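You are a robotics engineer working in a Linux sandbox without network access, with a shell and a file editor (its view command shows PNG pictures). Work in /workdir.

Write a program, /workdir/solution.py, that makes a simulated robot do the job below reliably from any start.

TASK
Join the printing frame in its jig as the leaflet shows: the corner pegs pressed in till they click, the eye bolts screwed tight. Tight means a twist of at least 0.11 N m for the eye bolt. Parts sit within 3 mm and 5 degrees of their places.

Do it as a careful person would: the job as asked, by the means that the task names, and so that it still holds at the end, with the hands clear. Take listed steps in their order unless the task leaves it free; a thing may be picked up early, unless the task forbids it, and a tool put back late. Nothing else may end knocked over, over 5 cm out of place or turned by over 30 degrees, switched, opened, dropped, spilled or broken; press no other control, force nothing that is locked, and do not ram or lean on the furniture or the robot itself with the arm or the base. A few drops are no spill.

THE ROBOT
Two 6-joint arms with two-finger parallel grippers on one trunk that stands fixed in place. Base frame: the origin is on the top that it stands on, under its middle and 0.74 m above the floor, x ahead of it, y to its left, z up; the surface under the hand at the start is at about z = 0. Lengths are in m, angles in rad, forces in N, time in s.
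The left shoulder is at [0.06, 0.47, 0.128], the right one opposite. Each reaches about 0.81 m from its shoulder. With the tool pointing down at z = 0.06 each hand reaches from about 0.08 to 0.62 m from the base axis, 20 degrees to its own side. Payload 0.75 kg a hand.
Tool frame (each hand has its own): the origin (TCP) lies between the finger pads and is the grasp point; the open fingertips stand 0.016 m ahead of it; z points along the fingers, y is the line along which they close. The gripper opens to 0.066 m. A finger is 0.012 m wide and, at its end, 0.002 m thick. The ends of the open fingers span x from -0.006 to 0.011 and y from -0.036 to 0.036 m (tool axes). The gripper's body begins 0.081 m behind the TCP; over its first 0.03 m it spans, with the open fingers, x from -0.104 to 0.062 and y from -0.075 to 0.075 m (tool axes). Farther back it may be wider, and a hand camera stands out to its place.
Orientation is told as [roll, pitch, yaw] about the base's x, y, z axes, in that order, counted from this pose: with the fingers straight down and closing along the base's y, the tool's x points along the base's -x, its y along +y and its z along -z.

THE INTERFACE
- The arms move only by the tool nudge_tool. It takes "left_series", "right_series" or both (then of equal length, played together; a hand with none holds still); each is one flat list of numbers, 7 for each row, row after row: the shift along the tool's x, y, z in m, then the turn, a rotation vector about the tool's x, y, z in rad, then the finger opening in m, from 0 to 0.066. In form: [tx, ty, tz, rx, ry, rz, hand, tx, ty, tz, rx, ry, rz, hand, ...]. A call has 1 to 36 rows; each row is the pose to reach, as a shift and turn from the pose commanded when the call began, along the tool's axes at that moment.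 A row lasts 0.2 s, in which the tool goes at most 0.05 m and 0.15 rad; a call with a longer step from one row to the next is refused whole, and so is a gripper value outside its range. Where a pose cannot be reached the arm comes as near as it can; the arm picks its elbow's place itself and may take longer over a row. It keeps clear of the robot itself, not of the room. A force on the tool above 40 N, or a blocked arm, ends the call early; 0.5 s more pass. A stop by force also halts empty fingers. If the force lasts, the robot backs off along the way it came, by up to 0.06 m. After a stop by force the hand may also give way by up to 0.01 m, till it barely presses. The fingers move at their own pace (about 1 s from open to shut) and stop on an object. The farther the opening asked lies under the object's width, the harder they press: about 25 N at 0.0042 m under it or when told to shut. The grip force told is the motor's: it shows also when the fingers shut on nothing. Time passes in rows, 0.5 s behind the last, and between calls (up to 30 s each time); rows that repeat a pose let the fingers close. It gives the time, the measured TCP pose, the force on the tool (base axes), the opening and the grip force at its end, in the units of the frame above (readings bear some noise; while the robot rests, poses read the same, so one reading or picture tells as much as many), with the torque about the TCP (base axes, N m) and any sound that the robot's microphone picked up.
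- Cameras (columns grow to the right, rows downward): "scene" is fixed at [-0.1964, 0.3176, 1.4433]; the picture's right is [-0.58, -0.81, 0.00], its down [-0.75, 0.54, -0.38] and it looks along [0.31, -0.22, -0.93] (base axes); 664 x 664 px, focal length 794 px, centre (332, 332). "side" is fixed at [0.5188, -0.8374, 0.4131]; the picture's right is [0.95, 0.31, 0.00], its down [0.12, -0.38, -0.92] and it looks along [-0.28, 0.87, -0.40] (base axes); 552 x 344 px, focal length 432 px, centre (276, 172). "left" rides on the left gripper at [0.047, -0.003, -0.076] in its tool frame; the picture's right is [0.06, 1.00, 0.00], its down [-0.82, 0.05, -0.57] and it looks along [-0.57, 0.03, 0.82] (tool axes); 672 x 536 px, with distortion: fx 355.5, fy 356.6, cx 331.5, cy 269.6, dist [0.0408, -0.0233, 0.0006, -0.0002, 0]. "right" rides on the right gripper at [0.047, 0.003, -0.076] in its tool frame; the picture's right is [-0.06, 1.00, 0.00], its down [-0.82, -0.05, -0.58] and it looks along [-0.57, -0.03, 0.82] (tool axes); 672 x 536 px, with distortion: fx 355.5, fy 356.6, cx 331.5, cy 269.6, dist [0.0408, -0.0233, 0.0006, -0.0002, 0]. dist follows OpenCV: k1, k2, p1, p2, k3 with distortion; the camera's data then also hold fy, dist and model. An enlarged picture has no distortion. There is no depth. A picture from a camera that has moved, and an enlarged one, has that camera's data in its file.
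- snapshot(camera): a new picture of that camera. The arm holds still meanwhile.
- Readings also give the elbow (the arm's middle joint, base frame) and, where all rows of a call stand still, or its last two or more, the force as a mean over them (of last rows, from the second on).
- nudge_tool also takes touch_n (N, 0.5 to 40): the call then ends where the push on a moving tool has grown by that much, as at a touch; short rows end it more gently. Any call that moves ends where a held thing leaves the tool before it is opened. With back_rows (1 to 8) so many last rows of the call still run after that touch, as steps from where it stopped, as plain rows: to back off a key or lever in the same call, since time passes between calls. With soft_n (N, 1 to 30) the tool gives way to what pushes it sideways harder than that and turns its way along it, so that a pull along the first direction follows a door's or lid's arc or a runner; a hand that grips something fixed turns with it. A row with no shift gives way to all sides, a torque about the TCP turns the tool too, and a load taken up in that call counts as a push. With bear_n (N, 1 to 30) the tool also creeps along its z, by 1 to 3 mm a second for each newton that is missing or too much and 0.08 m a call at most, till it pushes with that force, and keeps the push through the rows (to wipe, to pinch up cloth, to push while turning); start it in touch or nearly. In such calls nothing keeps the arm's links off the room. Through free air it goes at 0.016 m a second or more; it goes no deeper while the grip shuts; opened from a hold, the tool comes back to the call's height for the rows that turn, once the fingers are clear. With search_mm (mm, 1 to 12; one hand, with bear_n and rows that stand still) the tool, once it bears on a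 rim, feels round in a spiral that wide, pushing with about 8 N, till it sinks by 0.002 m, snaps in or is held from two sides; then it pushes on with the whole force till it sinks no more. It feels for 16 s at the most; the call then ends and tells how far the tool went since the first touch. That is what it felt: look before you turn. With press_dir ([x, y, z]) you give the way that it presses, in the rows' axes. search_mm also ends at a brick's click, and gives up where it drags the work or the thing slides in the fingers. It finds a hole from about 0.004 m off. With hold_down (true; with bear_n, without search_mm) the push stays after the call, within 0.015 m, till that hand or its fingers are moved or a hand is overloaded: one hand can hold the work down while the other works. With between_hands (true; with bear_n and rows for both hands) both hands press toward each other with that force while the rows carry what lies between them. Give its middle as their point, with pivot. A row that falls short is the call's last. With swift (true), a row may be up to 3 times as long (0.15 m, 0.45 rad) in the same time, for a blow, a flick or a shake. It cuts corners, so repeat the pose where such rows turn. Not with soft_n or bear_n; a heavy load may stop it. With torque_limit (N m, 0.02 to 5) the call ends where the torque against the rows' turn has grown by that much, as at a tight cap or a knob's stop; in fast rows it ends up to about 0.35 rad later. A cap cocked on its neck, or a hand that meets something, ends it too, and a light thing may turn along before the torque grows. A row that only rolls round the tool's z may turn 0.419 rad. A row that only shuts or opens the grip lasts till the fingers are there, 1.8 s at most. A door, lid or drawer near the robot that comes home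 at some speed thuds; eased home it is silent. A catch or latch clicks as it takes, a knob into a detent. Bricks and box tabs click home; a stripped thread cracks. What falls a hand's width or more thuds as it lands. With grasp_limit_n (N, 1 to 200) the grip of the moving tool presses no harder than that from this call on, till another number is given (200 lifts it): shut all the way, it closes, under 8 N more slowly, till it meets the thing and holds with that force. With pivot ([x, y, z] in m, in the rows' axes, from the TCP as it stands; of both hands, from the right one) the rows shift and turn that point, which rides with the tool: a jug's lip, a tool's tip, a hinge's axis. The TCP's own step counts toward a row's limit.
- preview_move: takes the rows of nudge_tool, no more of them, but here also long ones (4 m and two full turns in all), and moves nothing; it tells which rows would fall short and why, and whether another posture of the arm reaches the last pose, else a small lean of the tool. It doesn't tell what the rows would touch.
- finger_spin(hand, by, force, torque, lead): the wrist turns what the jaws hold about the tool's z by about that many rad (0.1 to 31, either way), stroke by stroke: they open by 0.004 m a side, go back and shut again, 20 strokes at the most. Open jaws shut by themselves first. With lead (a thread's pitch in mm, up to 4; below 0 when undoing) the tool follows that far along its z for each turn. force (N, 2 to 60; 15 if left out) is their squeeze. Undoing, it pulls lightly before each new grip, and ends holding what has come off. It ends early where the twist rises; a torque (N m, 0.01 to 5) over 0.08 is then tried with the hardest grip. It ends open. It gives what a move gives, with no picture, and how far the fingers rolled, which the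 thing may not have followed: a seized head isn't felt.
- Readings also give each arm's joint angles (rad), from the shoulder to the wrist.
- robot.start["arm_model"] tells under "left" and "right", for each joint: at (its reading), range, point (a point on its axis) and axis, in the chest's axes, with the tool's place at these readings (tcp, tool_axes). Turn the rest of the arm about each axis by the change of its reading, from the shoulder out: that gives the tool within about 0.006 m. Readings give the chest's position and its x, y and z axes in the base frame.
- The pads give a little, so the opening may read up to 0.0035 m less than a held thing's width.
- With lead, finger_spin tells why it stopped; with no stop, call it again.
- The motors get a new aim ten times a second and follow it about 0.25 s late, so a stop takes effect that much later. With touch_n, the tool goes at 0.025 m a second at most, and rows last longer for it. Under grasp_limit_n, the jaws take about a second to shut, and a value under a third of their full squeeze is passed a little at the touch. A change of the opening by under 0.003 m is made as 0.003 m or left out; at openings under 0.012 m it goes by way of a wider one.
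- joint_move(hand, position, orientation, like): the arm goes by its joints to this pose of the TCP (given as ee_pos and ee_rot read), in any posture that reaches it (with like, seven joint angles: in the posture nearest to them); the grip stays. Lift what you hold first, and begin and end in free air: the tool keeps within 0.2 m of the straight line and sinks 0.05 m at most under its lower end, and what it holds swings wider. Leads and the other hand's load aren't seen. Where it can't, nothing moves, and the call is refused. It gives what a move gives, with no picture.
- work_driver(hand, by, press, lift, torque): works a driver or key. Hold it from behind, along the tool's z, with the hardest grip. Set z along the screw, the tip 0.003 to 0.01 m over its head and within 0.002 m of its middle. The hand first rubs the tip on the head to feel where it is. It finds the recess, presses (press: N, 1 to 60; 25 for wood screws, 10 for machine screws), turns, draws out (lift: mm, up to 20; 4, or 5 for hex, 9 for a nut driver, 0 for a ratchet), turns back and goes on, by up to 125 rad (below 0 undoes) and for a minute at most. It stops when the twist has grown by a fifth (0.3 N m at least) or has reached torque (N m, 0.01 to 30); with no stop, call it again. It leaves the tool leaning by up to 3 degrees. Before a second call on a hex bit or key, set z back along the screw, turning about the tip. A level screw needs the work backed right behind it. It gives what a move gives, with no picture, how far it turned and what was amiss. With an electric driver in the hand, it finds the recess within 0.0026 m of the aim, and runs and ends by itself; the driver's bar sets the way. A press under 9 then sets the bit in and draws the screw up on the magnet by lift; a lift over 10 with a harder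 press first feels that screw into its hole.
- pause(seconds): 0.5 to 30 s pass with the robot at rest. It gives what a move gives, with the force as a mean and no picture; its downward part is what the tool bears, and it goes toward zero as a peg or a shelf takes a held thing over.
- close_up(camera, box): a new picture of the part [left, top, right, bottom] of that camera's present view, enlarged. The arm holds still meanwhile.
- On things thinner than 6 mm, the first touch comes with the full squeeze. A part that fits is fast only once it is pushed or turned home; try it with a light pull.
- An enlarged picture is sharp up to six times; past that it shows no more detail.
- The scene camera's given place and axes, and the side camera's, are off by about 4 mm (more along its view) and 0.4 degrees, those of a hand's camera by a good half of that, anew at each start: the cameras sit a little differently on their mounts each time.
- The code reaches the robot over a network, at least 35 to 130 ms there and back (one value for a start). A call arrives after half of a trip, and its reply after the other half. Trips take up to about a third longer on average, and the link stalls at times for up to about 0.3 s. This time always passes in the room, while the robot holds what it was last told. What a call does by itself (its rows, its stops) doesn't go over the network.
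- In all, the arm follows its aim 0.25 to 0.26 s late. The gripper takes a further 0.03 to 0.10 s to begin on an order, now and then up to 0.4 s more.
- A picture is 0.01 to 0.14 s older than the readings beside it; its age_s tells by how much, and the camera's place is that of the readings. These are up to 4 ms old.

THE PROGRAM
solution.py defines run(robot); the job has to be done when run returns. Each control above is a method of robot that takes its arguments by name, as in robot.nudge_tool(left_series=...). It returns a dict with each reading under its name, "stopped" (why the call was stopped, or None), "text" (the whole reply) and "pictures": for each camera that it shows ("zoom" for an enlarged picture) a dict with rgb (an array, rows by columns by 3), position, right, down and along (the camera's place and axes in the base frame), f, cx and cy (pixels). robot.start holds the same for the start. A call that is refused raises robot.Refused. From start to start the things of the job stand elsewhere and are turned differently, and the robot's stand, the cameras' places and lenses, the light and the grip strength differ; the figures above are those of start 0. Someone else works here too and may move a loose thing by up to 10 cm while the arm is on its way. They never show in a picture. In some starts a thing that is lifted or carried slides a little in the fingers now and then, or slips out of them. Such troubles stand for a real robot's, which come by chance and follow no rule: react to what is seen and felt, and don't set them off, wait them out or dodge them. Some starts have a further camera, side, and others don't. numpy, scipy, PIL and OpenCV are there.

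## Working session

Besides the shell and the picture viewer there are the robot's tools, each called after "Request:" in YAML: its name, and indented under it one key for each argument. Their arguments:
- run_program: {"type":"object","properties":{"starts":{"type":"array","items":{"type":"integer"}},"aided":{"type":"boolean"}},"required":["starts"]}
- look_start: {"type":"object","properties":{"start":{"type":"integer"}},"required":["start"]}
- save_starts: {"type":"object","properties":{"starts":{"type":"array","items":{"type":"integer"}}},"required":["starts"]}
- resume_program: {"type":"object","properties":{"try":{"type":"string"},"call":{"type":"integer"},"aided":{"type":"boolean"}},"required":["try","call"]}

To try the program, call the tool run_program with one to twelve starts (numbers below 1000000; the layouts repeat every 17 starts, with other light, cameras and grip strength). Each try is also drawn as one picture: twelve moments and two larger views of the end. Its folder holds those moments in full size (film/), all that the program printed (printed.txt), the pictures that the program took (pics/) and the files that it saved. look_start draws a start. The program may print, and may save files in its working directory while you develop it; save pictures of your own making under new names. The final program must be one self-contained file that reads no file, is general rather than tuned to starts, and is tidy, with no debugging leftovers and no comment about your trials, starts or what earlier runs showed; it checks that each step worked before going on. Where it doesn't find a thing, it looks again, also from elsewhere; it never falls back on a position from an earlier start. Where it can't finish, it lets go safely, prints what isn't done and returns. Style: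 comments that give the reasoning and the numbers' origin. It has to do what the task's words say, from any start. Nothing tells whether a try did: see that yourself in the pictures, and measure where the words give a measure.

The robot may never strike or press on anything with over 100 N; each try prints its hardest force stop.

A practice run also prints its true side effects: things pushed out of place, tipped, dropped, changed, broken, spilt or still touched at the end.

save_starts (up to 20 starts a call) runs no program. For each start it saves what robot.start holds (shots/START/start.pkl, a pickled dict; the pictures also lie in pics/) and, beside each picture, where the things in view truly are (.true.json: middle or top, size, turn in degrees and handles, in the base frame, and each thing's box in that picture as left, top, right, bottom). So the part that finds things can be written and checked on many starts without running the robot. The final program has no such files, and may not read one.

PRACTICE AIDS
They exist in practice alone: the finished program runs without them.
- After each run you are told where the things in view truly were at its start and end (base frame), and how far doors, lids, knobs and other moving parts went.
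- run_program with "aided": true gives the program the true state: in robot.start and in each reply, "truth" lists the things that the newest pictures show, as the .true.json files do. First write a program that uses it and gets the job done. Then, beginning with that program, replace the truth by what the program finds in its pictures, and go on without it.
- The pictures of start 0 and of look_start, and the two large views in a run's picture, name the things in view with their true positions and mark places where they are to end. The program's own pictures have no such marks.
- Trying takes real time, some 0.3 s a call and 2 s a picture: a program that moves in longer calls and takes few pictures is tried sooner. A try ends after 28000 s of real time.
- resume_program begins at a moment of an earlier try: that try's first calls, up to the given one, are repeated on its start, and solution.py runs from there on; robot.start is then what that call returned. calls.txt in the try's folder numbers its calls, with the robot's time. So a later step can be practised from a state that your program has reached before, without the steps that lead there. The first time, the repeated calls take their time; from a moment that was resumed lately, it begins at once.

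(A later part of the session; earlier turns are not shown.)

Request:
run_program:
  starts: [424,425,426,427,428,429,430,431,432,433,434,435]

```text
start 424: the program ran to its end; ended at 2207 s after 1516 calls; force stops 0; side effects: none; picture: runs/053_start424/film.png
truly, at the start (base frame, m): pale long bar middle [0.309, 0.363, 0.012], turned 0.0 degrees; dark long bar middle [0.465, 0.433, 0.012], turned 175.0 degrees; short bar middle [0.262, -0.097, 0.012], turned -90.0 degrees; short bar middle [0.123, -0.297, 0.012], turned 95.0 degrees; corner peg middle [0.421, -0.204, 0.008], turned 85.0 degrees; corner peg middle [0.241, -0.275, 0.008], turned -114.0 degrees; corner peg middle [0.435, 0.032, 0.008], turned 153.0 degrees; corner peg middle [0.362, -0.303, 0.008], turned 88.0 degrees; eye bolt middle [0.387, 0.566, 0.007], turned 39.0 degrees; eye bolt middle [0.348, 0.195, 0.019], turned 149.0 degrees; peg holder middle [0.285, -0.22, 0.015], turned -90.0 degrees; frame leaflet middle [0.601, 0.168, 0.133], turned -90.0 degrees; eye bolt holder middle [0.285, 0.52, 0.012], turned -90.0 degrees
truly, at the end (base frame, m): pale long bar middle [0.21, 0.149, 0.024], turned 90.0 degrees; dark long bar middle [0.36, 0.149, 0.024], turned -90.0 degrees; short bar middle [0.286, 0.255, 0.024], turned 90.0 degrees; short bar middle [0.285, 0.045, 0.024], turned 90.0 degrees; corner peg middle [0.21, 0.254, 0.031], turned -113.0 degrees; corner peg middle [0.36, 0.044, 0.031], turned 173.0 degrees; corner peg middle [0.361, 0.254, 0.031], turned -104.0 degrees; corner peg middle [0.21, 0.044, 0.031], turned 136.0 degrees; eye bolt middle [0.36, 0.099, 0.046], turned 120.0 degrees; eye bolt middle [0.361, 0.199, 0.046], turned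 88.0 degrees; eye bolt holder middle [0.285, 0.52, 0.012], turned -90.0 degrees; lid middle [0.62, -0.46, 0.081], turned -80.0 degrees; peg holder middle [0.285, -0.22, 0.015], turned -90.0 degrees; empty brown ink tub middle [0.62, -0.46, 0.041], turned -80.0 degrees; frame leaflet middle [0.601, 0.168, 0.133], turned -90.0 degrees
Setback: a bolt has slipped from the fingers.
Setback: a short bar has slipped from the fingers.
Setback: the left short bar has come to lie beside its place.
Setback: a short bar won't go into the jig.
Setback: a short bar has slipped from the fingers.
Setback: the near right peg won't go into its hole.
The frame is joined.

start 425: the program ran to its end; ended at 1786 s after 1223 calls; force stops 0; side effects: none; picture: runs/053_start425/film.png
truly, at the start (base frame, m): pale long bar middle [0.223, 0.27, 0.012], turned 6.0 degrees; dark long bar middle [0.315, 0.394, 0.012], turned 0.0 degrees; short bar middle [0.297, -0.387, 0.012], turned -95.0 degrees; short bar middle [0.297, -0.127, 0.012], turned 55.0 degrees; corner peg middle [0.407, -0.278, 0.008], turned -36.0 degrees; corner peg middle [0.414, -0.03, 0.008], turned 23.0 degrees; corner peg middle [0.13, -0.183, 0.008], turned -117.0 degrees; corner peg middle [0.302, -0.218, 0.008], turned 6.0 degrees; eye bolt middle [0.325, 0.518, 0.007], turned -46.0 degrees; eye bolt middle [0.268, 0.337, 0.007], turned -46.0 degrees; peg holder middle [0.285, -0.27, 0.015], turned -90.0 degrees; frame leaflet middle [0.574, 0.197, 0.133], turned -84.0 degrees; eye bolt holder middle [0.251, 0.482, 0.012], turned -68.0 degrees
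truly, at the end (base frame, m): pale long bar middle [0.21, 0.101, 0.024], turned -90.0 degrees; dark long bar middle [0.36, 0.101, 0.024], turned 89.0 degrees; short bar middle [0.284, -0.004, 0.024], turned 90.0 degrees; short bar middle [0.286, 0.205, 0.024], turned 90.0 degrees; corner peg middle [0.209, -0.004, 0.031], turned -120.0 degrees; corner peg middle [0.361, 0.206, 0.031], turned 161.0 degrees; corner peg middle [0.21, 0.206, 0.031], turned -96.0 degrees; corner peg middle [0.359, -0.004, 0.031], turned -173.0 degrees; eye bolt middle [0.359, 0.051, 0.046], turned -1.0 degrees; eye bolt middle [0.36, 0.151, 0.046], turned 165.0 degrees; eye bolt holder middle [0.251, 0.482, 0.012], turned -68.0 degrees; peg holder middle [0.285, -0.271, 0.015], turned -90.0 degrees; lid middle [0.62, -0.51, 0.081], turned -80.0 degrees; empty brown ink tub middle [0.62, -0.51, 0.041], turned -80.0 degrees; frame leaflet middle [0.574, 0.197, 0.133], turned -84.0 degrees
Setback: a peg isn't where it was.
Setback: a peg has tipped in the fingers.
Setback: a bolt has slipped from the fingers.
The frame is joined.

start 426: the program ran to its end; ended at 1658 s after 1156 calls; force stops 0; side effects: none; picture: runs/053_start426/film.png
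truly, at the start (base frame, m): pale long bar middle [0.227, 0.207, 0.012], turned 179.0 degrees; dark long bar middle [0.272, 0.298, 0.012], turned 6.0 degrees; short bar middle [0.365, -0.206, 0.012], turned -92.0 degrees; short bar middle [0.278, -0.273, 0.012], turned -99.0 degrees; corner peg middle [0.196, -0.148, 0.008], turned 42.0 degrees; corner peg middle [0.474, -0.381, 0.008], turned -36.0 degrees; corner peg middle [0.213, -0.109, 0.014], turned -178.0 degrees; corner peg middle [0.229, -0.16, 0.008], turned -108.0 degrees; eye bolt middle [0.291, -0.072, 0.019], turned 26.0 degrees; eye bolt middle [0.286, 0.446, 0.007], turned 160.0 degrees; frame leaflet middle [0.581, -0.008, 0.133], turned -89.0 degrees; peg holder middle [0.335, -0.37, 0.015], turned -90.0 degrees; eye bolt holder middle [0.335, 0.37, 0.012], turned -90.0 degrees
truly, at the end (base frame, m): pale long bar middle [0.26, 0.0, 0.024], turned 90.0 degrees; dark long bar middle [0.41, 0.0, 0.024], turned -91.0 degrees; short bar middle [0.335, 0.105, 0.024], turned 90.0 degrees; short bar middle [0.334, -0.105, 0.024], turned -90.0 degrees; corner peg middle [0.26, 0.105, 0.031], turned -136.0 degrees; corner peg middle [0.259, -0.105, 0.031], turned 124.0 degrees; corner peg middle [0.409, -0.105, 0.031], turned 75.0 degrees; corner peg middle [0.411, 0.105, 0.031], turned -52.0 degrees; eye bolt middle [0.41, 0.05, 0.046], turned 1.0 degrees; eye bolt middle [0.409, -0.05, 0.046], turned 15.0 degrees; peg holder middle [0.335, -0.37, 0.015], turned -90.0 degrees; eye bolt holder middle [0.335, 0.37, 0.012], turned -90.0 degrees; lid middle [0.67, -0.61, 0.081], turned -80.0 degrees; empty brown ink tub middle [0.67, -0.61, 0.041], turned -80.0 degrees
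Setback: a short bar has slipped from the fingers.
Setback: a bolt has slipped from the fingers.
The frame is joined.

start 427: the program ran to its end; ended at 1426 s after 1075 calls; force stops 0; side effects: none; picture: runs/053_start427/film.png
truly, at the start (base frame, m): pale long bar middle [0.234, 0.162, 0.012], turned 176.0 degrees; dark long bar middle [0.305, 0.246, 0.012], turned -2.0 degrees; short bar middle [0.143, -0.201, 0.012], turned -114.0 degrees; short bar middle [0.03, -0.316, 0.012], turned 77.0 degrees; corner peg middle [0.328, -0.288, 0.008], turned -31.0 degrees; corner peg middle [0.281, -0.463, 0.008], turned 77.0 degrees; corner peg middle [0.455, -0.375, 0.008], turned -99.0 degrees; corner peg middle [0.325, -0.471, 0.008], turned 143.0 degrees; eye bolt middle [0.393, 0.196, 0.007], turned -83.0 degrees; eye bolt middle [0.317, 0.097, 0.015], turned 153.0 degrees; peg holder middle [0.285, -0.42, 0.015], turned -90.0 degrees; frame leaflet middle [0.583, -0.116, 0.133], turned -87.0 degrees; eye bolt holder middle [0.285, 0.32, 0.012], turned -90.0 degrees
truly, at the end (base frame, m): pale long bar middle [0.21, -0.051, 0.024], turned 90.0 degrees; dark long bar middle [0.359, -0.051, 0.024], turned -90.0 degrees; short bar middle [0.285, 0.054, 0.024], turned -90.0 degrees; short bar middle [0.284, -0.156, 0.024], turned -90.0 degrees; corner peg middle [0.36, 0.054, 0.031], turned -170.0 degrees; corner peg middle [0.359, -0.156, 0.031], turned 111.0 degrees; corner peg middle [0.21, 0.054, 0.031], turned -178.0 degrees; corner peg middle [0.209, -0.156, 0.031], turned 137.0 degrees; eye bolt middle [0.359, -0.101, 0.046], turned -15.0 degrees; eye bolt middle [0.36, -0.001, 0.046], turned 0.0 degrees; peg holder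 middle [0.285, -0.42, 0.015], turned -90.0 degrees; eye bolt holder middle [0.285, 0.32, 0.012], turned -90.0 degrees; lid middle [0.62, -0.66, 0.081], turned -80.0 degrees; empty brown ink tub middle [0.62, -0.66, 0.041], turned -80.0 degrees; frame leaflet middle [0.583, -0.116, 0.133], turned -87.0 degrees
The frame is joined.

start 428: the program ran to its end; ended at 1757 s after 1332 calls; force stops 0; side effects: none; picture: runs/053_start428/film.png
truly, at the start (base frame, m): pale long bar middle [0.318, 0.215, 0.012], turned -1.0 degrees; dark long bar middle [0.335, 0.292, 0.012], turned 11.0 degrees; short bar middle [0.101, -0.287, 0.012], turned 79.0 degrees; short bar middle [0.47, -0.274, 0.012], turned 81.0 degrees; corner peg middle [0.381, -0.179, 0.008], turned -150.0 degrees; corner peg middle [0.299, -0.182, 0.008], turned -80.0 degrees; corner peg middle [0.333, -0.433, 0.008], turned -125.0 degrees; corner peg middle [0.427, -0.464, 0.008], turned -17.0 degrees; eye bolt middle [0.279, 0.158, 0.009], turned 54.0 degrees; eye bolt middle [0.349, -0.026, 0.019], turned -2.0 degrees; frame leaflet middle [0.589, 0.02, 0.133], turned -91.0 degrees; peg holder middle [0.335, -0.37, 0.015], turned -90.0 degrees; eye bolt holder middle [0.335, 0.37, 0.012], turned -90.0 degrees
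truly, at the end (base frame, m): pale long bar middle [0.26, 0.0, 0.024], turned 90.0 degrees; dark long bar middle [0.41, -0.001, 0.024], turned -91.0 degrees; short bar middle [0.334, -0.105, 0.024], turned 90.0 degrees; short bar middle [0.335, 0.105, 0.024], turned -90.0 degrees; corner peg middle [0.411, 0.104, 0.031], turned -84.0 degrees; corner peg middle [0.26, 0.105, 0.031], turned -142.0 degrees; corner peg middle [0.408, -0.106, 0.031], turned 117.0 degrees; corner peg middle [0.259, -0.105, 0.031], turned -8.0 degrees; eye bolt middle [0.409, -0.051, 0.046], turned -166.0 degrees; eye bolt middle [0.41, 0.049, 0.046], turned 180.0 degrees; peg holder middle [0.335, -0.37, 0.015], turned -90.0 degrees; eye bolt holder middle [0.335, 0.37, 0.012], turned -90.0 degrees; lid middle [0.67, -0.61, 0.081], turned -80.0 degrees; empty brown ink tub middle [0.67, -0.61, 0.041], turned -80.0 degrees
Setback: the left short bar has come to lie beside its place.
Setback: a peg has slipped from the fingers.
Setback: a peg had to be drawn into the open.
Setback: a bolt has slipped from the fingers.
The frame is joined.

start 429: the program ran to its end; ended at 2055 s after 1763 calls; force stops 0; side effects: none; picture: runs/053_start429/film.png
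truly, at the start (base frame, m): pale long bar middle [0.187, 0.095, 0.012], turned -172.0 degrees; dark long bar middle [0.52, 0.189, 0.012], turned -6.0 degrees; short bar middle [0.173, -0.294, 0.012], turned -142.0 degrees; short bar middle [0.449, -0.357, 0.012], turned 1.0 degrees; corner peg middle [0.392, -0.327, 0.008], turned 67.0 degrees; corner peg middle [0.218, -0.477, 0.008], turned 169.0 degrees; corner peg middle [0.27, -0.571, 0.008], turned -106.0 degrees; corner peg middle [0.311, -0.323, 0.008], turned -45.0 degrees; eye bolt middle [0.433, 0.277, 0.007], turned -131.0 degrees; eye bolt middle [0.428, 0.061, 0.011], turned 0.0 degrees; peg holder middle [0.331, -0.504, 0.015], turned -92.0 degrees; eye bolt holder middle [0.335, 0.27, 0.012], turned -90.0 degrees; frame leaflet middle [0.611, -0.183, 0.133], turned -90.0 degrees
truly, at the end (base frame, m): pale long bar middle [0.26, -0.101, 0.024], turned 90.0 degrees; dark long bar middle [0.41, -0.099, 0.024], turned -90.0 degrees; short bar middle [0.336, -0.205, 0.024], turned 91.0 degrees; short bar middle [0.335, 0.005, 0.024], turned 91.0 degrees; corner peg middle [0.41, 0.006, 0.031], turned -168.0 degrees; corner peg middle [0.411, -0.204, 0.031], turned 6.0 degrees; corner peg middle [0.261, -0.206, 0.031], turned 107.0 degrees; corner peg middle [0.26, 0.004, 0.031], turned -63.0 degrees; eye bolt middle [0.411, -0.149, 0.046], turned 45.0 degrees; eye bolt middle [0.41, -0.049, 0.046], turned 14.0 degrees; peg holder middle [0.331, -0.504, 0.015], turned -92.0 degrees; eye bolt holder middle [0.335, 0.27, 0.012], turned -90.0 degrees; frame leaflet middle [0.611, -0.183, 0.133], turned -90.0 degrees; lid middle [0.67, -0.71, 0.081], turned -80.0 degrees
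Setback: a short bar isn't where it was.
Setback: a peg had to be drawn into the open.
Setback: a peg had to be drawn into the open.
Setback: a peg had to be drawn into the open.
Setback: a peg has tipped in the fingers.
Setback: a bolt isn't where it was.
The frame is joined.

start 430: the program ran to its end; ended at 1624 s after 1146 calls; force stops 0; side effects: none; picture: runs/053_start430/film.png
truly, at the start (base frame, m): pale long bar middle [0.362, 0.29, 0.012], turned -2.0 degrees; dark long bar middle [0.371, 0.389, 0.012], turned -11.0 degrees; short bar middle [0.474, 0.036, 0.012], turned -176.0 degrees; short bar middle [0.158, -0.332, 0.012], turned -103.0 degrees; corner peg middle [0.204, 0.054, 0.008], turned -77.0 degrees; corner peg middle [0.352, -0.133, 0.008], turned 67.0 degrees; corner peg middle [0.128, -0.197, 0.008], turned 12.0 degrees; corner peg middle [0.376, -0.337, 0.008], turned 33.0 degrees; eye bolt middle [0.397, 0.053, 0.019], turned 118.0 degrees; eye bolt middle [0.209, 0.174, 0.009], turned 172.0 degrees; peg holder middle [0.217, -0.219, 0.015], turned -82.0 degrees; frame leaflet middle [0.634, 0.058, 0.133], turned -95.0 degrees; eye bolt holder middle [0.335, 0.47, 0.012], turned -90.0 degrees
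truly, at the end (base frame, m): pale long bar middle [0.259, 0.101, 0.024], turned 90.0 degrees; dark long bar middle [0.409, 0.101, 0.024], turned -90.0 degrees; short bar middle [0.334, 0.206, 0.024], turned 90.0 degrees; short bar middle [0.334, -0.004, 0.024], turned 90.0 degrees; corner peg middle [0.409, 0.206, 0.031], turned -139.0 degrees; corner peg middle [0.259, 0.206, 0.031], turned -109.0 degrees; corner peg middle [0.259, -0.004, 0.031], turned 143.0 degrees; corner peg middle [0.408, -0.004, 0.031], turned -175.0 degrees; eye bolt middle [0.409, 0.151, 0.046], turned 122.0 degrees; eye bolt middle [0.409, 0.051, 0.046], turned -1.0 degrees; eye bolt holder middle [0.335, 0.47, 0.012], turned -90.0 degrees; peg holder middle [0.217, -0.219, 0.015], turned -82.0 degrees; lid middle [0.67, -0.51, 0.081], turned -80.0 degrees; empty brown ink tub middle [0.67, -0.51, 0.041], turned -80.0 degrees
Setback: a bolt had to be drawn into the open.
The frame is joined.

start 431: the program ran to its end; ended at 1326 s after 953 calls; force stops 0; side effects: none; picture: runs/053_start431/film.png
truly, at the start (base frame, m): pale long bar middle [0.303, 0.221, 0.012], turned -1.0 degrees; dark long bar middle [0.262, 0.278, 0.012], turned -2.0 degrees; short bar middle [0.178, -0.192, 0.012], turned -101.0 degrees; short bar middle [0.467, -0.266, 0.012], turned -119.0 degrees; corner peg middle [0.289, -0.43, 0.008], turned -157.0 degrees; corner peg middle [0.321, -0.171, 0.008], turned 123.0 degrees; corner peg middle [0.187, -0.267, 0.008], turned 12.0 degrees; corner peg middle [0.406, -0.165, 0.008], turned -20.0 degrees; eye bolt middle [0.446, 0.389, 0.007], turned -99.0 degrees; eye bolt middle [0.359, 0.427, 0.007], turned 46.0 degrees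; peg holder middle [0.335, -0.37, 0.015], turned -90.0 degrees; frame leaflet middle [0.576, 0.114, 0.133], turned -90.0 degrees; eye bolt holder middle [0.335, 0.37, 0.012], turned -90.0 degrees
truly, at the end (base frame, m): pale long bar middle [0.26, 0.001, 0.024], turned 90.0 degrees; dark long bar middle [0.41, 0.001, 0.024], turned -90.0 degrees; short bar middle [0.336, 0.106, 0.024], turned -90.0 degrees; short bar middle [0.334, -0.104, 0.024], turned -90.0 degrees; corner peg middle [0.259, -0.104, 0.031], turned 142.0 degrees; corner peg middle [0.26, 0.106, 0.031], turned -176.0 degrees; corner peg middle [0.41, -0.104, 0.031], turned 134.0 degrees; corner peg middle [0.411, 0.106, 0.031], turned -93.0 degrees; eye bolt middle [0.411, 0.051, 0.046], turned 179.0 degrees; eye bolt middle [0.41, -0.049, 0.046], turned 15.0 degrees; peg holder middle [0.335, -0.37, 0.015], turned -90.0 degrees; eye bolt holder middle [0.335, 0.37, 0.012], turned -90.0 degrees; lid middle [0.67, -0.61, 0.081], turned -80.0 degrees; empty brown ink tub middle [0.67, -0.61, 0.041], turned -80.0 degrees; frame leaflet middle [0.576, 0.114, 0.133], turned -90.0 degrees
The frame is joined.

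start 432: the program ran to its end; ended at 1328 s after 982 calls; force stops 0; side effects: none; picture: runs/053_start432/film.png
truly, at the start (base frame, m): pale long bar middle [0.225, 0.202, 0.012], turned 171.0 degrees; dark long bar middle [0.226, 0.29, 0.012], turned 170.0 degrees; short bar middle [0.134, -0.146, 0.012], turned 82.0 degrees; short bar middle [0.232, -0.254, 0.012], turned -65.0 degrees; corner peg middle [0.481, -0.197, 0.008], turned -38.0 degrees; corner peg middle [0.396, -0.324, 0.008], turned -56.0 degrees; corner peg middle [0.355, -0.452, 0.008], turned 134.0 degrees; corner peg middle [0.444, -0.312, 0.008], turned -167.0 degrees; eye bolt middle [0.411, 0.03, 0.019], turned 16.0 degrees; eye bolt middle [0.44, 0.434, 0.007], turned -57.0 degrees; peg holder middle [0.335, -0.37, 0.015], turned -90.0 degrees; frame leaflet middle [0.585, 0.102, 0.133], turned -84.0 degrees; eye bolt holder middle [0.335, 0.37, 0.012], turned -90.0 degrees
truly, at the end (base frame, m): pale long bar middle [0.26, 0.0, 0.024], turned 90.0 degrees; dark long bar middle [0.41, 0.001, 0.024], turned 90.0 degrees; short bar middle [0.336, 0.105, 0.024], turned 90.0 degrees; short bar middle [0.335, -0.105, 0.024], turned -90.0 degrees; corner peg middle [0.411, 0.106, 0.031], turned -83.0 degrees; corner peg middle [0.261, 0.105, 0.031], turned -52.0 degrees; corner peg middle [0.26, -0.105, 0.031], turned 131.0 degrees; corner peg middle [0.41, -0.104, 0.031], turned 134.0 degrees; eye bolt middle [0.411, 0.051, 0.046], turned 0.0 degrees; eye bolt middle [0.41, -0.049, 0.046], turned 1.0 degrees; peg holder middle [0.335, -0.37, 0.015], turned -90.0 degrees; eye bolt holder middle [0.335, 0.37, 0.012], turned -90.0 degrees; lid middle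 [0.67, -0.61, 0.081], turned -80.0 degrees; empty brown ink tub middle [0.67, -0.61, 0.041], turned -80.0 degrees
Setback: a short bar isn't where it was.
The frame is joined.

start 433: the program ran to its end; ended at 2020 s after 2424 calls; force stops 1, the hardest at 40 N; side effects: none; picture: runs/053_start433/film.png
truly, at the start (base frame, m): pale long bar middle [0.319, 0.221, 0.012], turned 4.0 degrees; dark long bar middle [0.364, 0.291, 0.012], turned -1.0 degrees; short bar middle [0.127, -0.168, 0.012], turned -127.0 degrees; short bar middle [0.439, -0.258, 0.012], turned -110.0 degrees; corner peg middle [0.496, -0.138, 0.008], turned 36.0 degrees; corner peg middle [0.203, -0.346, 0.008], turned 95.0 degrees; corner peg middle [0.406, -0.381, 0.008], turned 40.0 degrees; corner peg middle [0.422, -0.466, 0.008], turned -100.0 degrees; eye bolt middle [0.334, 0.1, 0.019], turned 86.0 degrees; eye bolt middle [0.4, 0.444, 0.007], turned 32.0 degrees; peg holder middle [0.39, -0.346, 0.015], turned -89.0 degrees; frame leaflet middle [0.634, 0.058, 0.133], turned -93.0 degrees; eye bolt holder middle [0.335, 0.37, 0.012], turned -90.0 degrees
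truly, at the end (base frame, m): pale long bar middle [0.26, 0.0, 0.024], turned 90.0 degrees; dark long bar middle [0.41, 0.001, 0.024], turned 89.0 degrees; short bar middle [0.336, 0.105, 0.024], turned 90.0 degrees; short bar middle [0.334, -0.105, 0.024], turned -90.0 degrees; corner peg middle [0.411, 0.106, 0.031], turned -140.0 degrees; corner peg middle [0.261, 0.105, 0.031], turned 56.0 degrees; corner peg middle [0.409, -0.104, 0.031], turned 141.0 degrees; corner peg middle [0.259, -0.105, 0.031], turned 148.0 degrees; eye bolt middle [0.41, 0.051, 0.046], turned 120.0 degrees; eye bolt middle [0.409, -0.049, 0.046], turned 1.0 degrees; eye bolt holder middle [0.335, 0.37, 0.012], turned -90.0 degrees; peg holder middle [0.39, -0.346, 0.015], turned -88.0 degrees; lid middle [0.67, -0.61, 0.081], turned -80.0 degrees; empty brown ink tub middle [0.67, -0.61, 0.041], turned -80.0 degrees
Setback: a bolt has slipped from the fingers.
Setback: a peg has slipped from the fingers.
Setback: the right arm was stopped: stopped (right hand): the force on the tool passed its limit at 40 N (the readings are from after the stop); the commanded pose is now the measured one.
Setback: a peg had to be drawn into the open.
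Setback: a bolt isn't where it was.
The frame is joined.

start 434: the program ran to its end; ended at 1464 s after 1077 calls; force stops 0; side effects: none; picture: runs/053_start434/film.png
truly, at the start (base frame, m): pale long bar middle [0.118, 0.153, 0.012], turned -6.0 degrees; dark long bar middle [0.307, 0.26, 0.012], turned 0.0 degrees; short bar middle [0.508, -0.348, 0.012], turned 36.0 degrees; short bar middle [0.221, -0.297, 0.012], turned 169.0 degrees; corner peg middle [0.118, -0.206, 0.008], turned -72.0 degrees; corner peg middle [0.159, -0.35, 0.008], turned -136.0 degrees; corner peg middle [0.359, -0.28, 0.008], turned 0.0 degrees; corner peg middle [0.392, -0.504, 0.008], turned -31.0 degrees; eye bolt middle [0.173, 0.364, 0.007], turned -78.0 degrees; eye bolt middle [0.423, 0.048, 0.007], turned -52.0 degrees; frame leaflet middle [0.576, 0.049, 0.133], turned -94.0 degrees; eye bolt holder middle [0.285, 0.32, 0.012], turned -90.0 degrees; peg holder middle [0.285, -0.42, 0.015], turned -90.0 degrees
truly, at the end (base frame, m): pale long bar middle [0.21, -0.05, 0.024], turned 90.0 degrees; dark long bar middle [0.36, -0.05, 0.024], turned -91.0 degrees; short bar middle [0.284, -0.155, 0.024], turned 90.0 degrees; short bar middle [0.285, 0.055, 0.024], turned 90.0 degrees; corner peg middle [0.21, 0.055, 0.031], turned -22.0 degrees; corner peg middle [0.359, -0.155, 0.031], turned 145.0 degrees; corner peg middle [0.361, 0.055, 0.031], turned -162.0 degrees; corner peg middle [0.209, -0.155, 0.031], turned 135.0 degrees; eye bolt middle [0.359, -0.1, 0.046], turned 15.0 degrees; eye bolt middle [0.36, 0.0, 0.046], turned -3.0 degrees; peg holder middle [0.285, -0.42, 0.015], turned -90.0 degrees; eye bolt holder middle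 [0.285, 0.32, 0.012], turned -90.0 degrees; lid middle [0.62, -0.66, 0.081], turned -80.0 degrees; empty brown ink tub middle [0.62, -0.66, 0.041], turned -80.0 degrees
The frame is joined.

start 435: the program ran to its end; ended at 1384 s after 1083 calls; force stops 0; side effects: none; picture: runs/053_start435/film.png
truly, at the start (base frame, m): pale long bar middle [0.293, 0.232, 0.012], turned -2.0 degrees; dark long bar middle [0.157, 0.293, 0.012], turned -3.0 degrees; short bar middle [0.081, -0.258, 0.012], turned -165.0 degrees; short bar middle [0.52, -0.398, 0.012], turned 170.0 degrees; corner peg middle [0.292, -0.191, 0.008], turned -63.0 degrees; corner peg middle [0.25, -0.442, 0.008], turned 152.0 degrees; corner peg middle [0.443, -0.259, 0.008], turned -105.0 degrees; corner peg middle [0.36, -0.17, 0.008], turned -135.0 degrees; eye bolt middle [0.413, 0.161, 0.007], turned 97.0 degrees; eye bolt middle [0.191, 0.161, 0.007], turned 96.0 degrees; peg holder middle [0.285, -0.37, 0.015], turned -90.0 degrees; frame leaflet middle [0.581, 0.035, 0.133], turned -96.0 degrees; eye bolt holder middle [0.285, 0.37, 0.012], turned -90.0 degrees; lid middle [0.62, -0.61, 0.081], turned -80.0 degrees; empty brown ink tub middle [0.62, -0.61, 0.041], turned -80.0 degrees
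truly, at the end (base frame, m): pale long bar middle [0.21, -0.001, 0.024], turned -90.0 degrees; dark long bar middle [0.36, 0.0, 0.024], turned -91.0 degrees; short bar middle [0.286, 0.104, 0.024], turned -90.0 degrees; short bar middle [0.284, -0.106, 0.024], turned -90.0 degrees; corner peg middle [0.211, 0.104, 0.031], turned -140.0 degrees; corner peg middle [0.209, -0.106, 0.031], turned -174.0 degrees; corner peg middle [0.359, -0.105, 0.031], turned 123.0 degrees; corner peg middle [0.361, 0.105, 0.031], turned -78.0 degrees; eye bolt middle [0.36, 0.05, 0.046], turned 15.0 degrees; eye bolt middle [0.359, -0.05, 0.046], turned -2.0 degrees; peg holder middle [0.285, -0.37, 0.015], turned -90.0 degrees; eye bolt holder middle [0.285, 0.37, 0.012], turned -90.0 degrees; lid middle [0.62, -0.61, 0.081], turned -80.0 degrees; empty brown ink tub middle [0.62, -0.61, 0.041], turned -80.0 degrees
The frame is joined.
```

View /workdir/runs/053_start433/film.png

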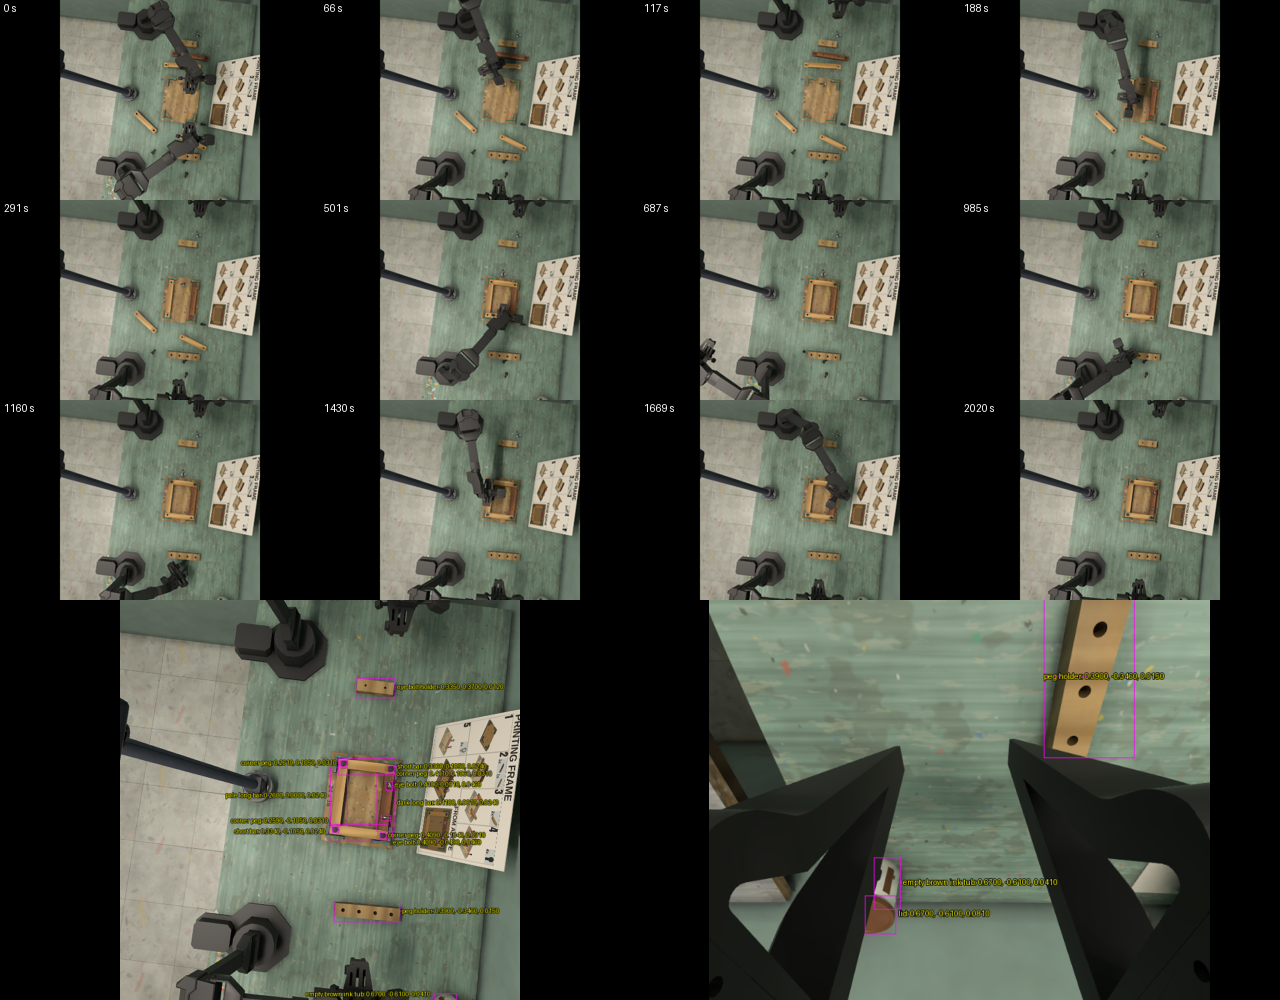

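```bash
cd /workdir; cmp solution.py data/solution_v15.py && echo same; wc solution.py; ls runs/053_start433 | head; sed -n 1180,1205p runs/053_start433/calls.txt | cut -c1-260; cat runs/053_start433/printed.txt | tail -50
```

```text
same
  2799  17812 139158 solution.py
calls.txt
film
film.png
pics
printed.txt
solution.py
1180 828.0 s preview_move
1181 828.1 s preview_move
1182 828.2 s preview_move
1183 828.4 s preview_move
1184 828.5 s preview_move
1185 828.7 s preview_move
1186 828.8 s preview_move
1187 829.0 s preview_move
1188 829.1 s preview_move
1189 829.2 s preview_move
1190 835.1 s nudge_tool
1191 836.0 s joint_move
1192 836.1 s snapshot
1193 838.0 s joint_move
1194 838.8 s joint_move
1195 839.7 s joint_move
1196 840.6 s joint_move
1197 841.5 s joint_move
1198 842.4 s joint_move
1199 844.8 s nudge_tool
1200 847.1 s nudge_tool
1201 853.4 s nudge_tool
1202 855.6 s nudge_tool
1203 861.9 s nudge_tool
1204 864.2 s nudge_tool
1205 864.3 s close_up
Setback: a bolt has slipped from the fingers.
Setback: a peg has slipped from the fingers.
Setback: the right arm was stopped: stopped (right hand): the force on the tool passed its limit at 40 N (the readings are from after the stop); the commanded pose is now the measured one.
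Setback: a peg had to be drawn into the open.
Setback: a bolt isn't where it was.
The frame is joined.
```

```bash
cd /workdir; ls runs/053_start433/pics | tail -80 | tr '\n' ' '
```

```text
(no output)
```

```bash
cd /workdir; sed -n 1205,1260p runs/053_start433/calls.txt | cut -c1-260; ls runs/053_start433/pics | grep png | sort -n | tail -30 | tr '\n' ' '; ls runs/053_start433/film; grep -n "def drag" -A75 solution.py
```

```text
1205 864.3 s close_up
1206 864.5 s close_up
1207 864.7 s close_up
1208 865.0 s close_up
1209 865.2 s close_up
1210 865.5 s close_up
1211 865.7 s close_up
1212 865.9 s close_up
1213 866.2 s close_up
1214 868.5 s nudge_tool
1215 874.8 s nudge_tool
1216 877.0 s nudge_tool
1217 883.3 s nudge_tool
1218 888.5 s nudge_tool
1219 889.3 s joint_move
1220 889.4 s snapshot
1221 890.4 s close_up
1222 897.0 s preview_move
1223 897.2 s preview_move
1224 897.4 s preview_move
1225 897.5 s preview_move
1226 897.6 s preview_move
1227 897.8 s preview_move
1228 897.9 s preview_move
1229 898.1 s preview_move
1230 898.4 s preview_move
1231 898.5 s preview_move
1232 898.7 s preview_move
1233 898.9 s preview_move
1234 899.0 s preview_move
1235 899.2 s preview_move
1236 899.3 s preview_move
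1237 899.5 s preview_move
1238 899.7 s preview_move
1239 899.8 s preview_move
1240 900.0 s preview_move
1241 900.1 s preview_move
1242 900.3 s preview_move
1243 900.4 s preview_move
1244 900.5 s preview_move
1245 900.7 s preview_move
1246 900.8 s preview_move
1247 901.0 s preview_move
1248 901.1 s preview_move
1249 901.3 s preview_move
1250 901.4 s preview_move
1251 901.6 s preview_move
1252 901.7 s preview_move
1253 901.8 s preview_move
1254 902.0 s preview_move
1255 902.2 s preview_move
1256 902.3 s preview_move
1257 902.5 s preview_move
1258 902.6 s preview_move
1259 902.8 s preview_move
1260 902.9 s preview_move
2051_left.png 2052_zoom.png 2064_zoom.png 2065_zoom.png 2066_zoom.png 2067_zoom.png 2068_zoom.png 2069_zoom.png 2070_zoom.png 2071_zoom.png 2072_zoom.png 2080_left.png 2081_zoom.png 2096_left.png 2097_zoom.png 2100_left.png 2121_left.png 2122_zoom.png 2136_left.png 2137_zoom.png 2286_left.png 2287_zoom.png 2297_left.png 2298_zoom.png 2301_left.png 2318_left.png 2319_zoom.png 2342_right.png 2343_zoom.png 2484_zoom.png 00_0s.png
01_66s.png
02_117s.png
03_188s.png
04_291s.png
05_501s.png
06_687s.png
07_985s.png
08_1160s.png
09_1430s.png
10_1669s.png
11_2020s.png
2141:    def drag(self):
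2142-        """For a thing that no grasp has room for: an arm, the pose of its shut fingers on the thing
2143-        (in a bolt's eye), and the shift that draws it into the open; or None."""
2144-        thing, room, points = self.thing, self.room, self.thing.points
2145-        spot = carry(thing.T, Z * self.shape.HEAD) if thing.kind in SMALL else thing.middle
2146-        spot[2] += {"bolt": 0, "peg": 0.008}.get(thing.kind, 0.012)
2147-
2148-        def blocked(steps):
2149-            return (room.relief(points + steps[:, None], room.fixed) > points[:, 2] + 0.003).mean()
2150-
2151-        choices = []
2152-        for way in circle(12) * 0.035:
2153-            cost = (100 * blocked(np.outer((0.2, 0.5, 1), way))
2154-                    + 20 * blocked(way + circle(8) * 0.02) + 3 * norm(spot + way - room.jig.middle))
2155-            for arm, yaw, tilt in itertools.product(self.arms, headings(30), (0, 0.35, -0.35)):
2156-                path = [upright(spot + way * share, yaw, tilt) for share in (0, 0.5, 1)]
2157-                strain = max(self.strain(arm, H) for H in path)
2158-                gaps = (room.clearance(arm.balls(arm.true.solve(H), 0), [thing]) for H in path)
2159-                if strain < np.inf and min(gaps) > 0.001:
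2160-                    choices.append((cost + strain + room.tries(path[-1]), arm, path[0], way))
2161-        for _, arm, H, way in sorted(choices, key=lambda choice: choice[0]):
2162-            if arm.permits(H) and arm.permits(shift(way) @ H):
2163-                return arm, H, way
2164-
2165-    def by_stopover(self, goals):
2166-        T = self.thing.T
2167-        return self.stopover(self.takes(T, self.holds(T)), self.resting(T), goals)
2168-
2169-
2170-# ---------------------------------------------------------------- handling a thing
2171-
2172-class Handler(Lookout):
2173-    def dismiss(self, thing, why):
2174-        """Give up a find; it will count for less if it is made again."""
2175-        self.room.things.remove(thing)
2176-        self.room.refuted.append(thing)
2177-        raise Setback(f"a {thing.kind} {why}")
2178-
2179-    def visit(self, thing, distance):
2180-        arm = self.hover(thing.middle, distance) or self.dismiss(thing, "seems to be out of reach")
2181-        self.examine(arm, thing)
2182-
2183-    def examine(self, arm, thing):
2184-        """Look at a thing that rests, and correct its pose. Earlier pictures of it count as well
2185-        if they agree, on a pose in which it touches something."""
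2186-        shape, room = thing.shape, self.room
2187-
2188-        def free(T):
2189-            """The gap to what is nearest; a false fit often lies inside another thing."""
2190-            return room.clearance(moved_balls(T, shape.balls), [thing, *room.fixed])
2191-
2192-        views = [view for view in self.views(arm, thing) if shape.in_sight(thing.T, view) > 0.2]
2193-        T, merit, _ = shape.refit(thing.T, views) if views else (None, 0, 0)
2194-        if merit < shape.LEAST or merit < shape.LEAST + 0.4 and free(T) < -0.006:
2195-            self.dismiss(thing, "isn't where it was")
2196-        if thing.views and norm(carry(T, shape.middle) - thing.middle) < 0.02:
2197-            joint, worth, _ = shape.refit(T, views + thing.views)
2198-            if worth > 0.8 * min(merit, thing.merit) and abs(free(joint)) < 0.0035:
2199-                T, merit, views = joint, worth, views + thing.views
2200-        thing.T, thing.merit, thing.views = T, merit, views[:2] + views[2:][-1:]
2201-        if thing.kind in SMALL and not thing.askew:
2202-            # Its distance from the camera is the least sure; on level ground that is known.
2203-            head, under = carry(T, Z * shape.HEAD), room.relief(thing.points)
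2204-            lack, ray = under.max() + shape.HEAD_HEIGHT - head[2], views[0].eye - head
2205-            if np.ptp(under) == 0 and abs(lack) < 0.005:
2206-                thing.T = shift(ray * lack / ray[2]) @ T
2207-
2208:    def drag(self, thing):
2209-        """Draw a thing into the open under the shut fingers, pressing with a few newtons."""
2210-        choice = Planner(self.room, self.arms, thing).drag()
2211-        if choice is None:
2212-            raise Setback(f"there is no way to move a {thing.kind}")
2213-        arm, H, way = choice
2214-        self.room.tried.append(shift(way) @ H)
2215-        self.use(arm)
2216-        arm.opening = 0.0
2217-        arm.travel(above(H))
2218-        arm.look()
2219-        arm.settle(above(H, 0.015), 0.001)
2220-        H = above(H, -0.003)
2221-        short = arm.lower(H, firm=7)
2222-        self.room.things.remove(thing)
2223-        for share in np.linspace(0.15, 1, 7):
2224-            arm.step(shift(way * share) @ above(H, short), False, 4 * (short > 0.001))
2225-            if norm(arm.read("force")) > 15:
2226-                break
2227-        raise Setback(f"a {thing.kind} had to be drawn into the open")
2228-
2229-    def take(self, thing, plan):
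2230-        """Pick the thing up by the hold that plan() chooses, and lift it."""
2231-        if thing.askew or thing.merit < 0.85:
2232-            self.visit(thing, 0.07)
2233-        for _ in range(4):
2234-            hold, before = plan(), thing.T
2235-            if hold is None:
2236-                self.visit(thing, 0.06)
2237-                hold, before = plan() or self.drag(thing), thing.T
2238-            arm = hold.arm
2239-            self.use(arm)
2240-            arm.opening = hold.opening
2241-            arm.travel(above(thing.T @ hold.grasp))
2242-            self.examine(arm, thing)
2243-            if thing.kind == "peg":  # its roll means nothing, so the grasp keeps the old one
2244-                thing.T = pose(swing(before[:3, 2], thing.T[:3, 2]) @ before[:3, :3],
2245-                               thing.T[:3, 3])
2246-            change = gap(before @ hold.grasp, thing.T @ hold.grasp)
2247-            if (np.abs(change) < np.repeat([0.003, 0.15], 3)).all():
2248-                break
2249-        else:
2250-            raise Setback(f"a {thing.kind} won't lie still")
2251-        H = thing.T @ hold.grasp
2252-        if thing.kind in SMALL:  # keep the planned tilt, which has room
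2253-            H[:3, :3] = turn(Z * gap(before, thing.T)[5]) @ (before @ hold.grasp)[:3, :3]
2254-        self.room.tried.append(H)
2255-        thing.views, way = [], way_out(H)
2256-        arm.step(shift(way * 0.025) @ H)
2257-        arm.settle(shift(way * 0.019) @ H, 0.001)
2258-        if arm.lower(shift(way * 0.003) @ H, 0.006, way=way) > 0.004:
2259-            raise Setback(f"something is in the way beside a {thing.kind}")
2260-        arm.settle(H)
2261-        if arm.borne:  # the fingertips stand on the ground: ease off, so that they can slide
2262-            arm.rise(0.0003)
2263-        width = arm.grip(0)
2264-        # Fingers aimed at a shank may meet the head or the collar instead, which does as well.
2265-        if not hold.width - 0.0035 < width < max(hold.width + 0.0035, 0.018):
2266-            arm.grip(hold.opening)
2267-            raise Setback(f"the fingers missed a {thing.kind}")
2268-        arm.hold(thing, inv(arm.hand) @ thing.T)
2269-        arm.in_hand[1, 3] -= (arm.in_hand @ hold.grasp)[1, 3]  # the fingers centre it
2270-        self.room.things.remove(thing)
2271-        arm.rise(0.012)
2272-        arm.step(above(H))
2273-        return hold
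2274-
2275-    def check_hold(self, arm, *guesses):
2276-        """See how the held thing sits now: it may have slid down or tipped between the fingers,
2277-        or be at one of the guessed poses. Gives the views."""
2278-        thing, shape = arm.held, arm.held.shape
2279-        thing.T = arm.hand @ arm.in_hand
2280-        views = self.views(arm, thing)
2281-        H, fits = arm.hand, []
2282-        axes, lever = H[:3, :3].T, thing.middle - H[:3, 3]
2283-        basis = np.block([[axes, 0 * axes], [np.cross(axes, lever), axes]]).T * shape.GRIPPED
```

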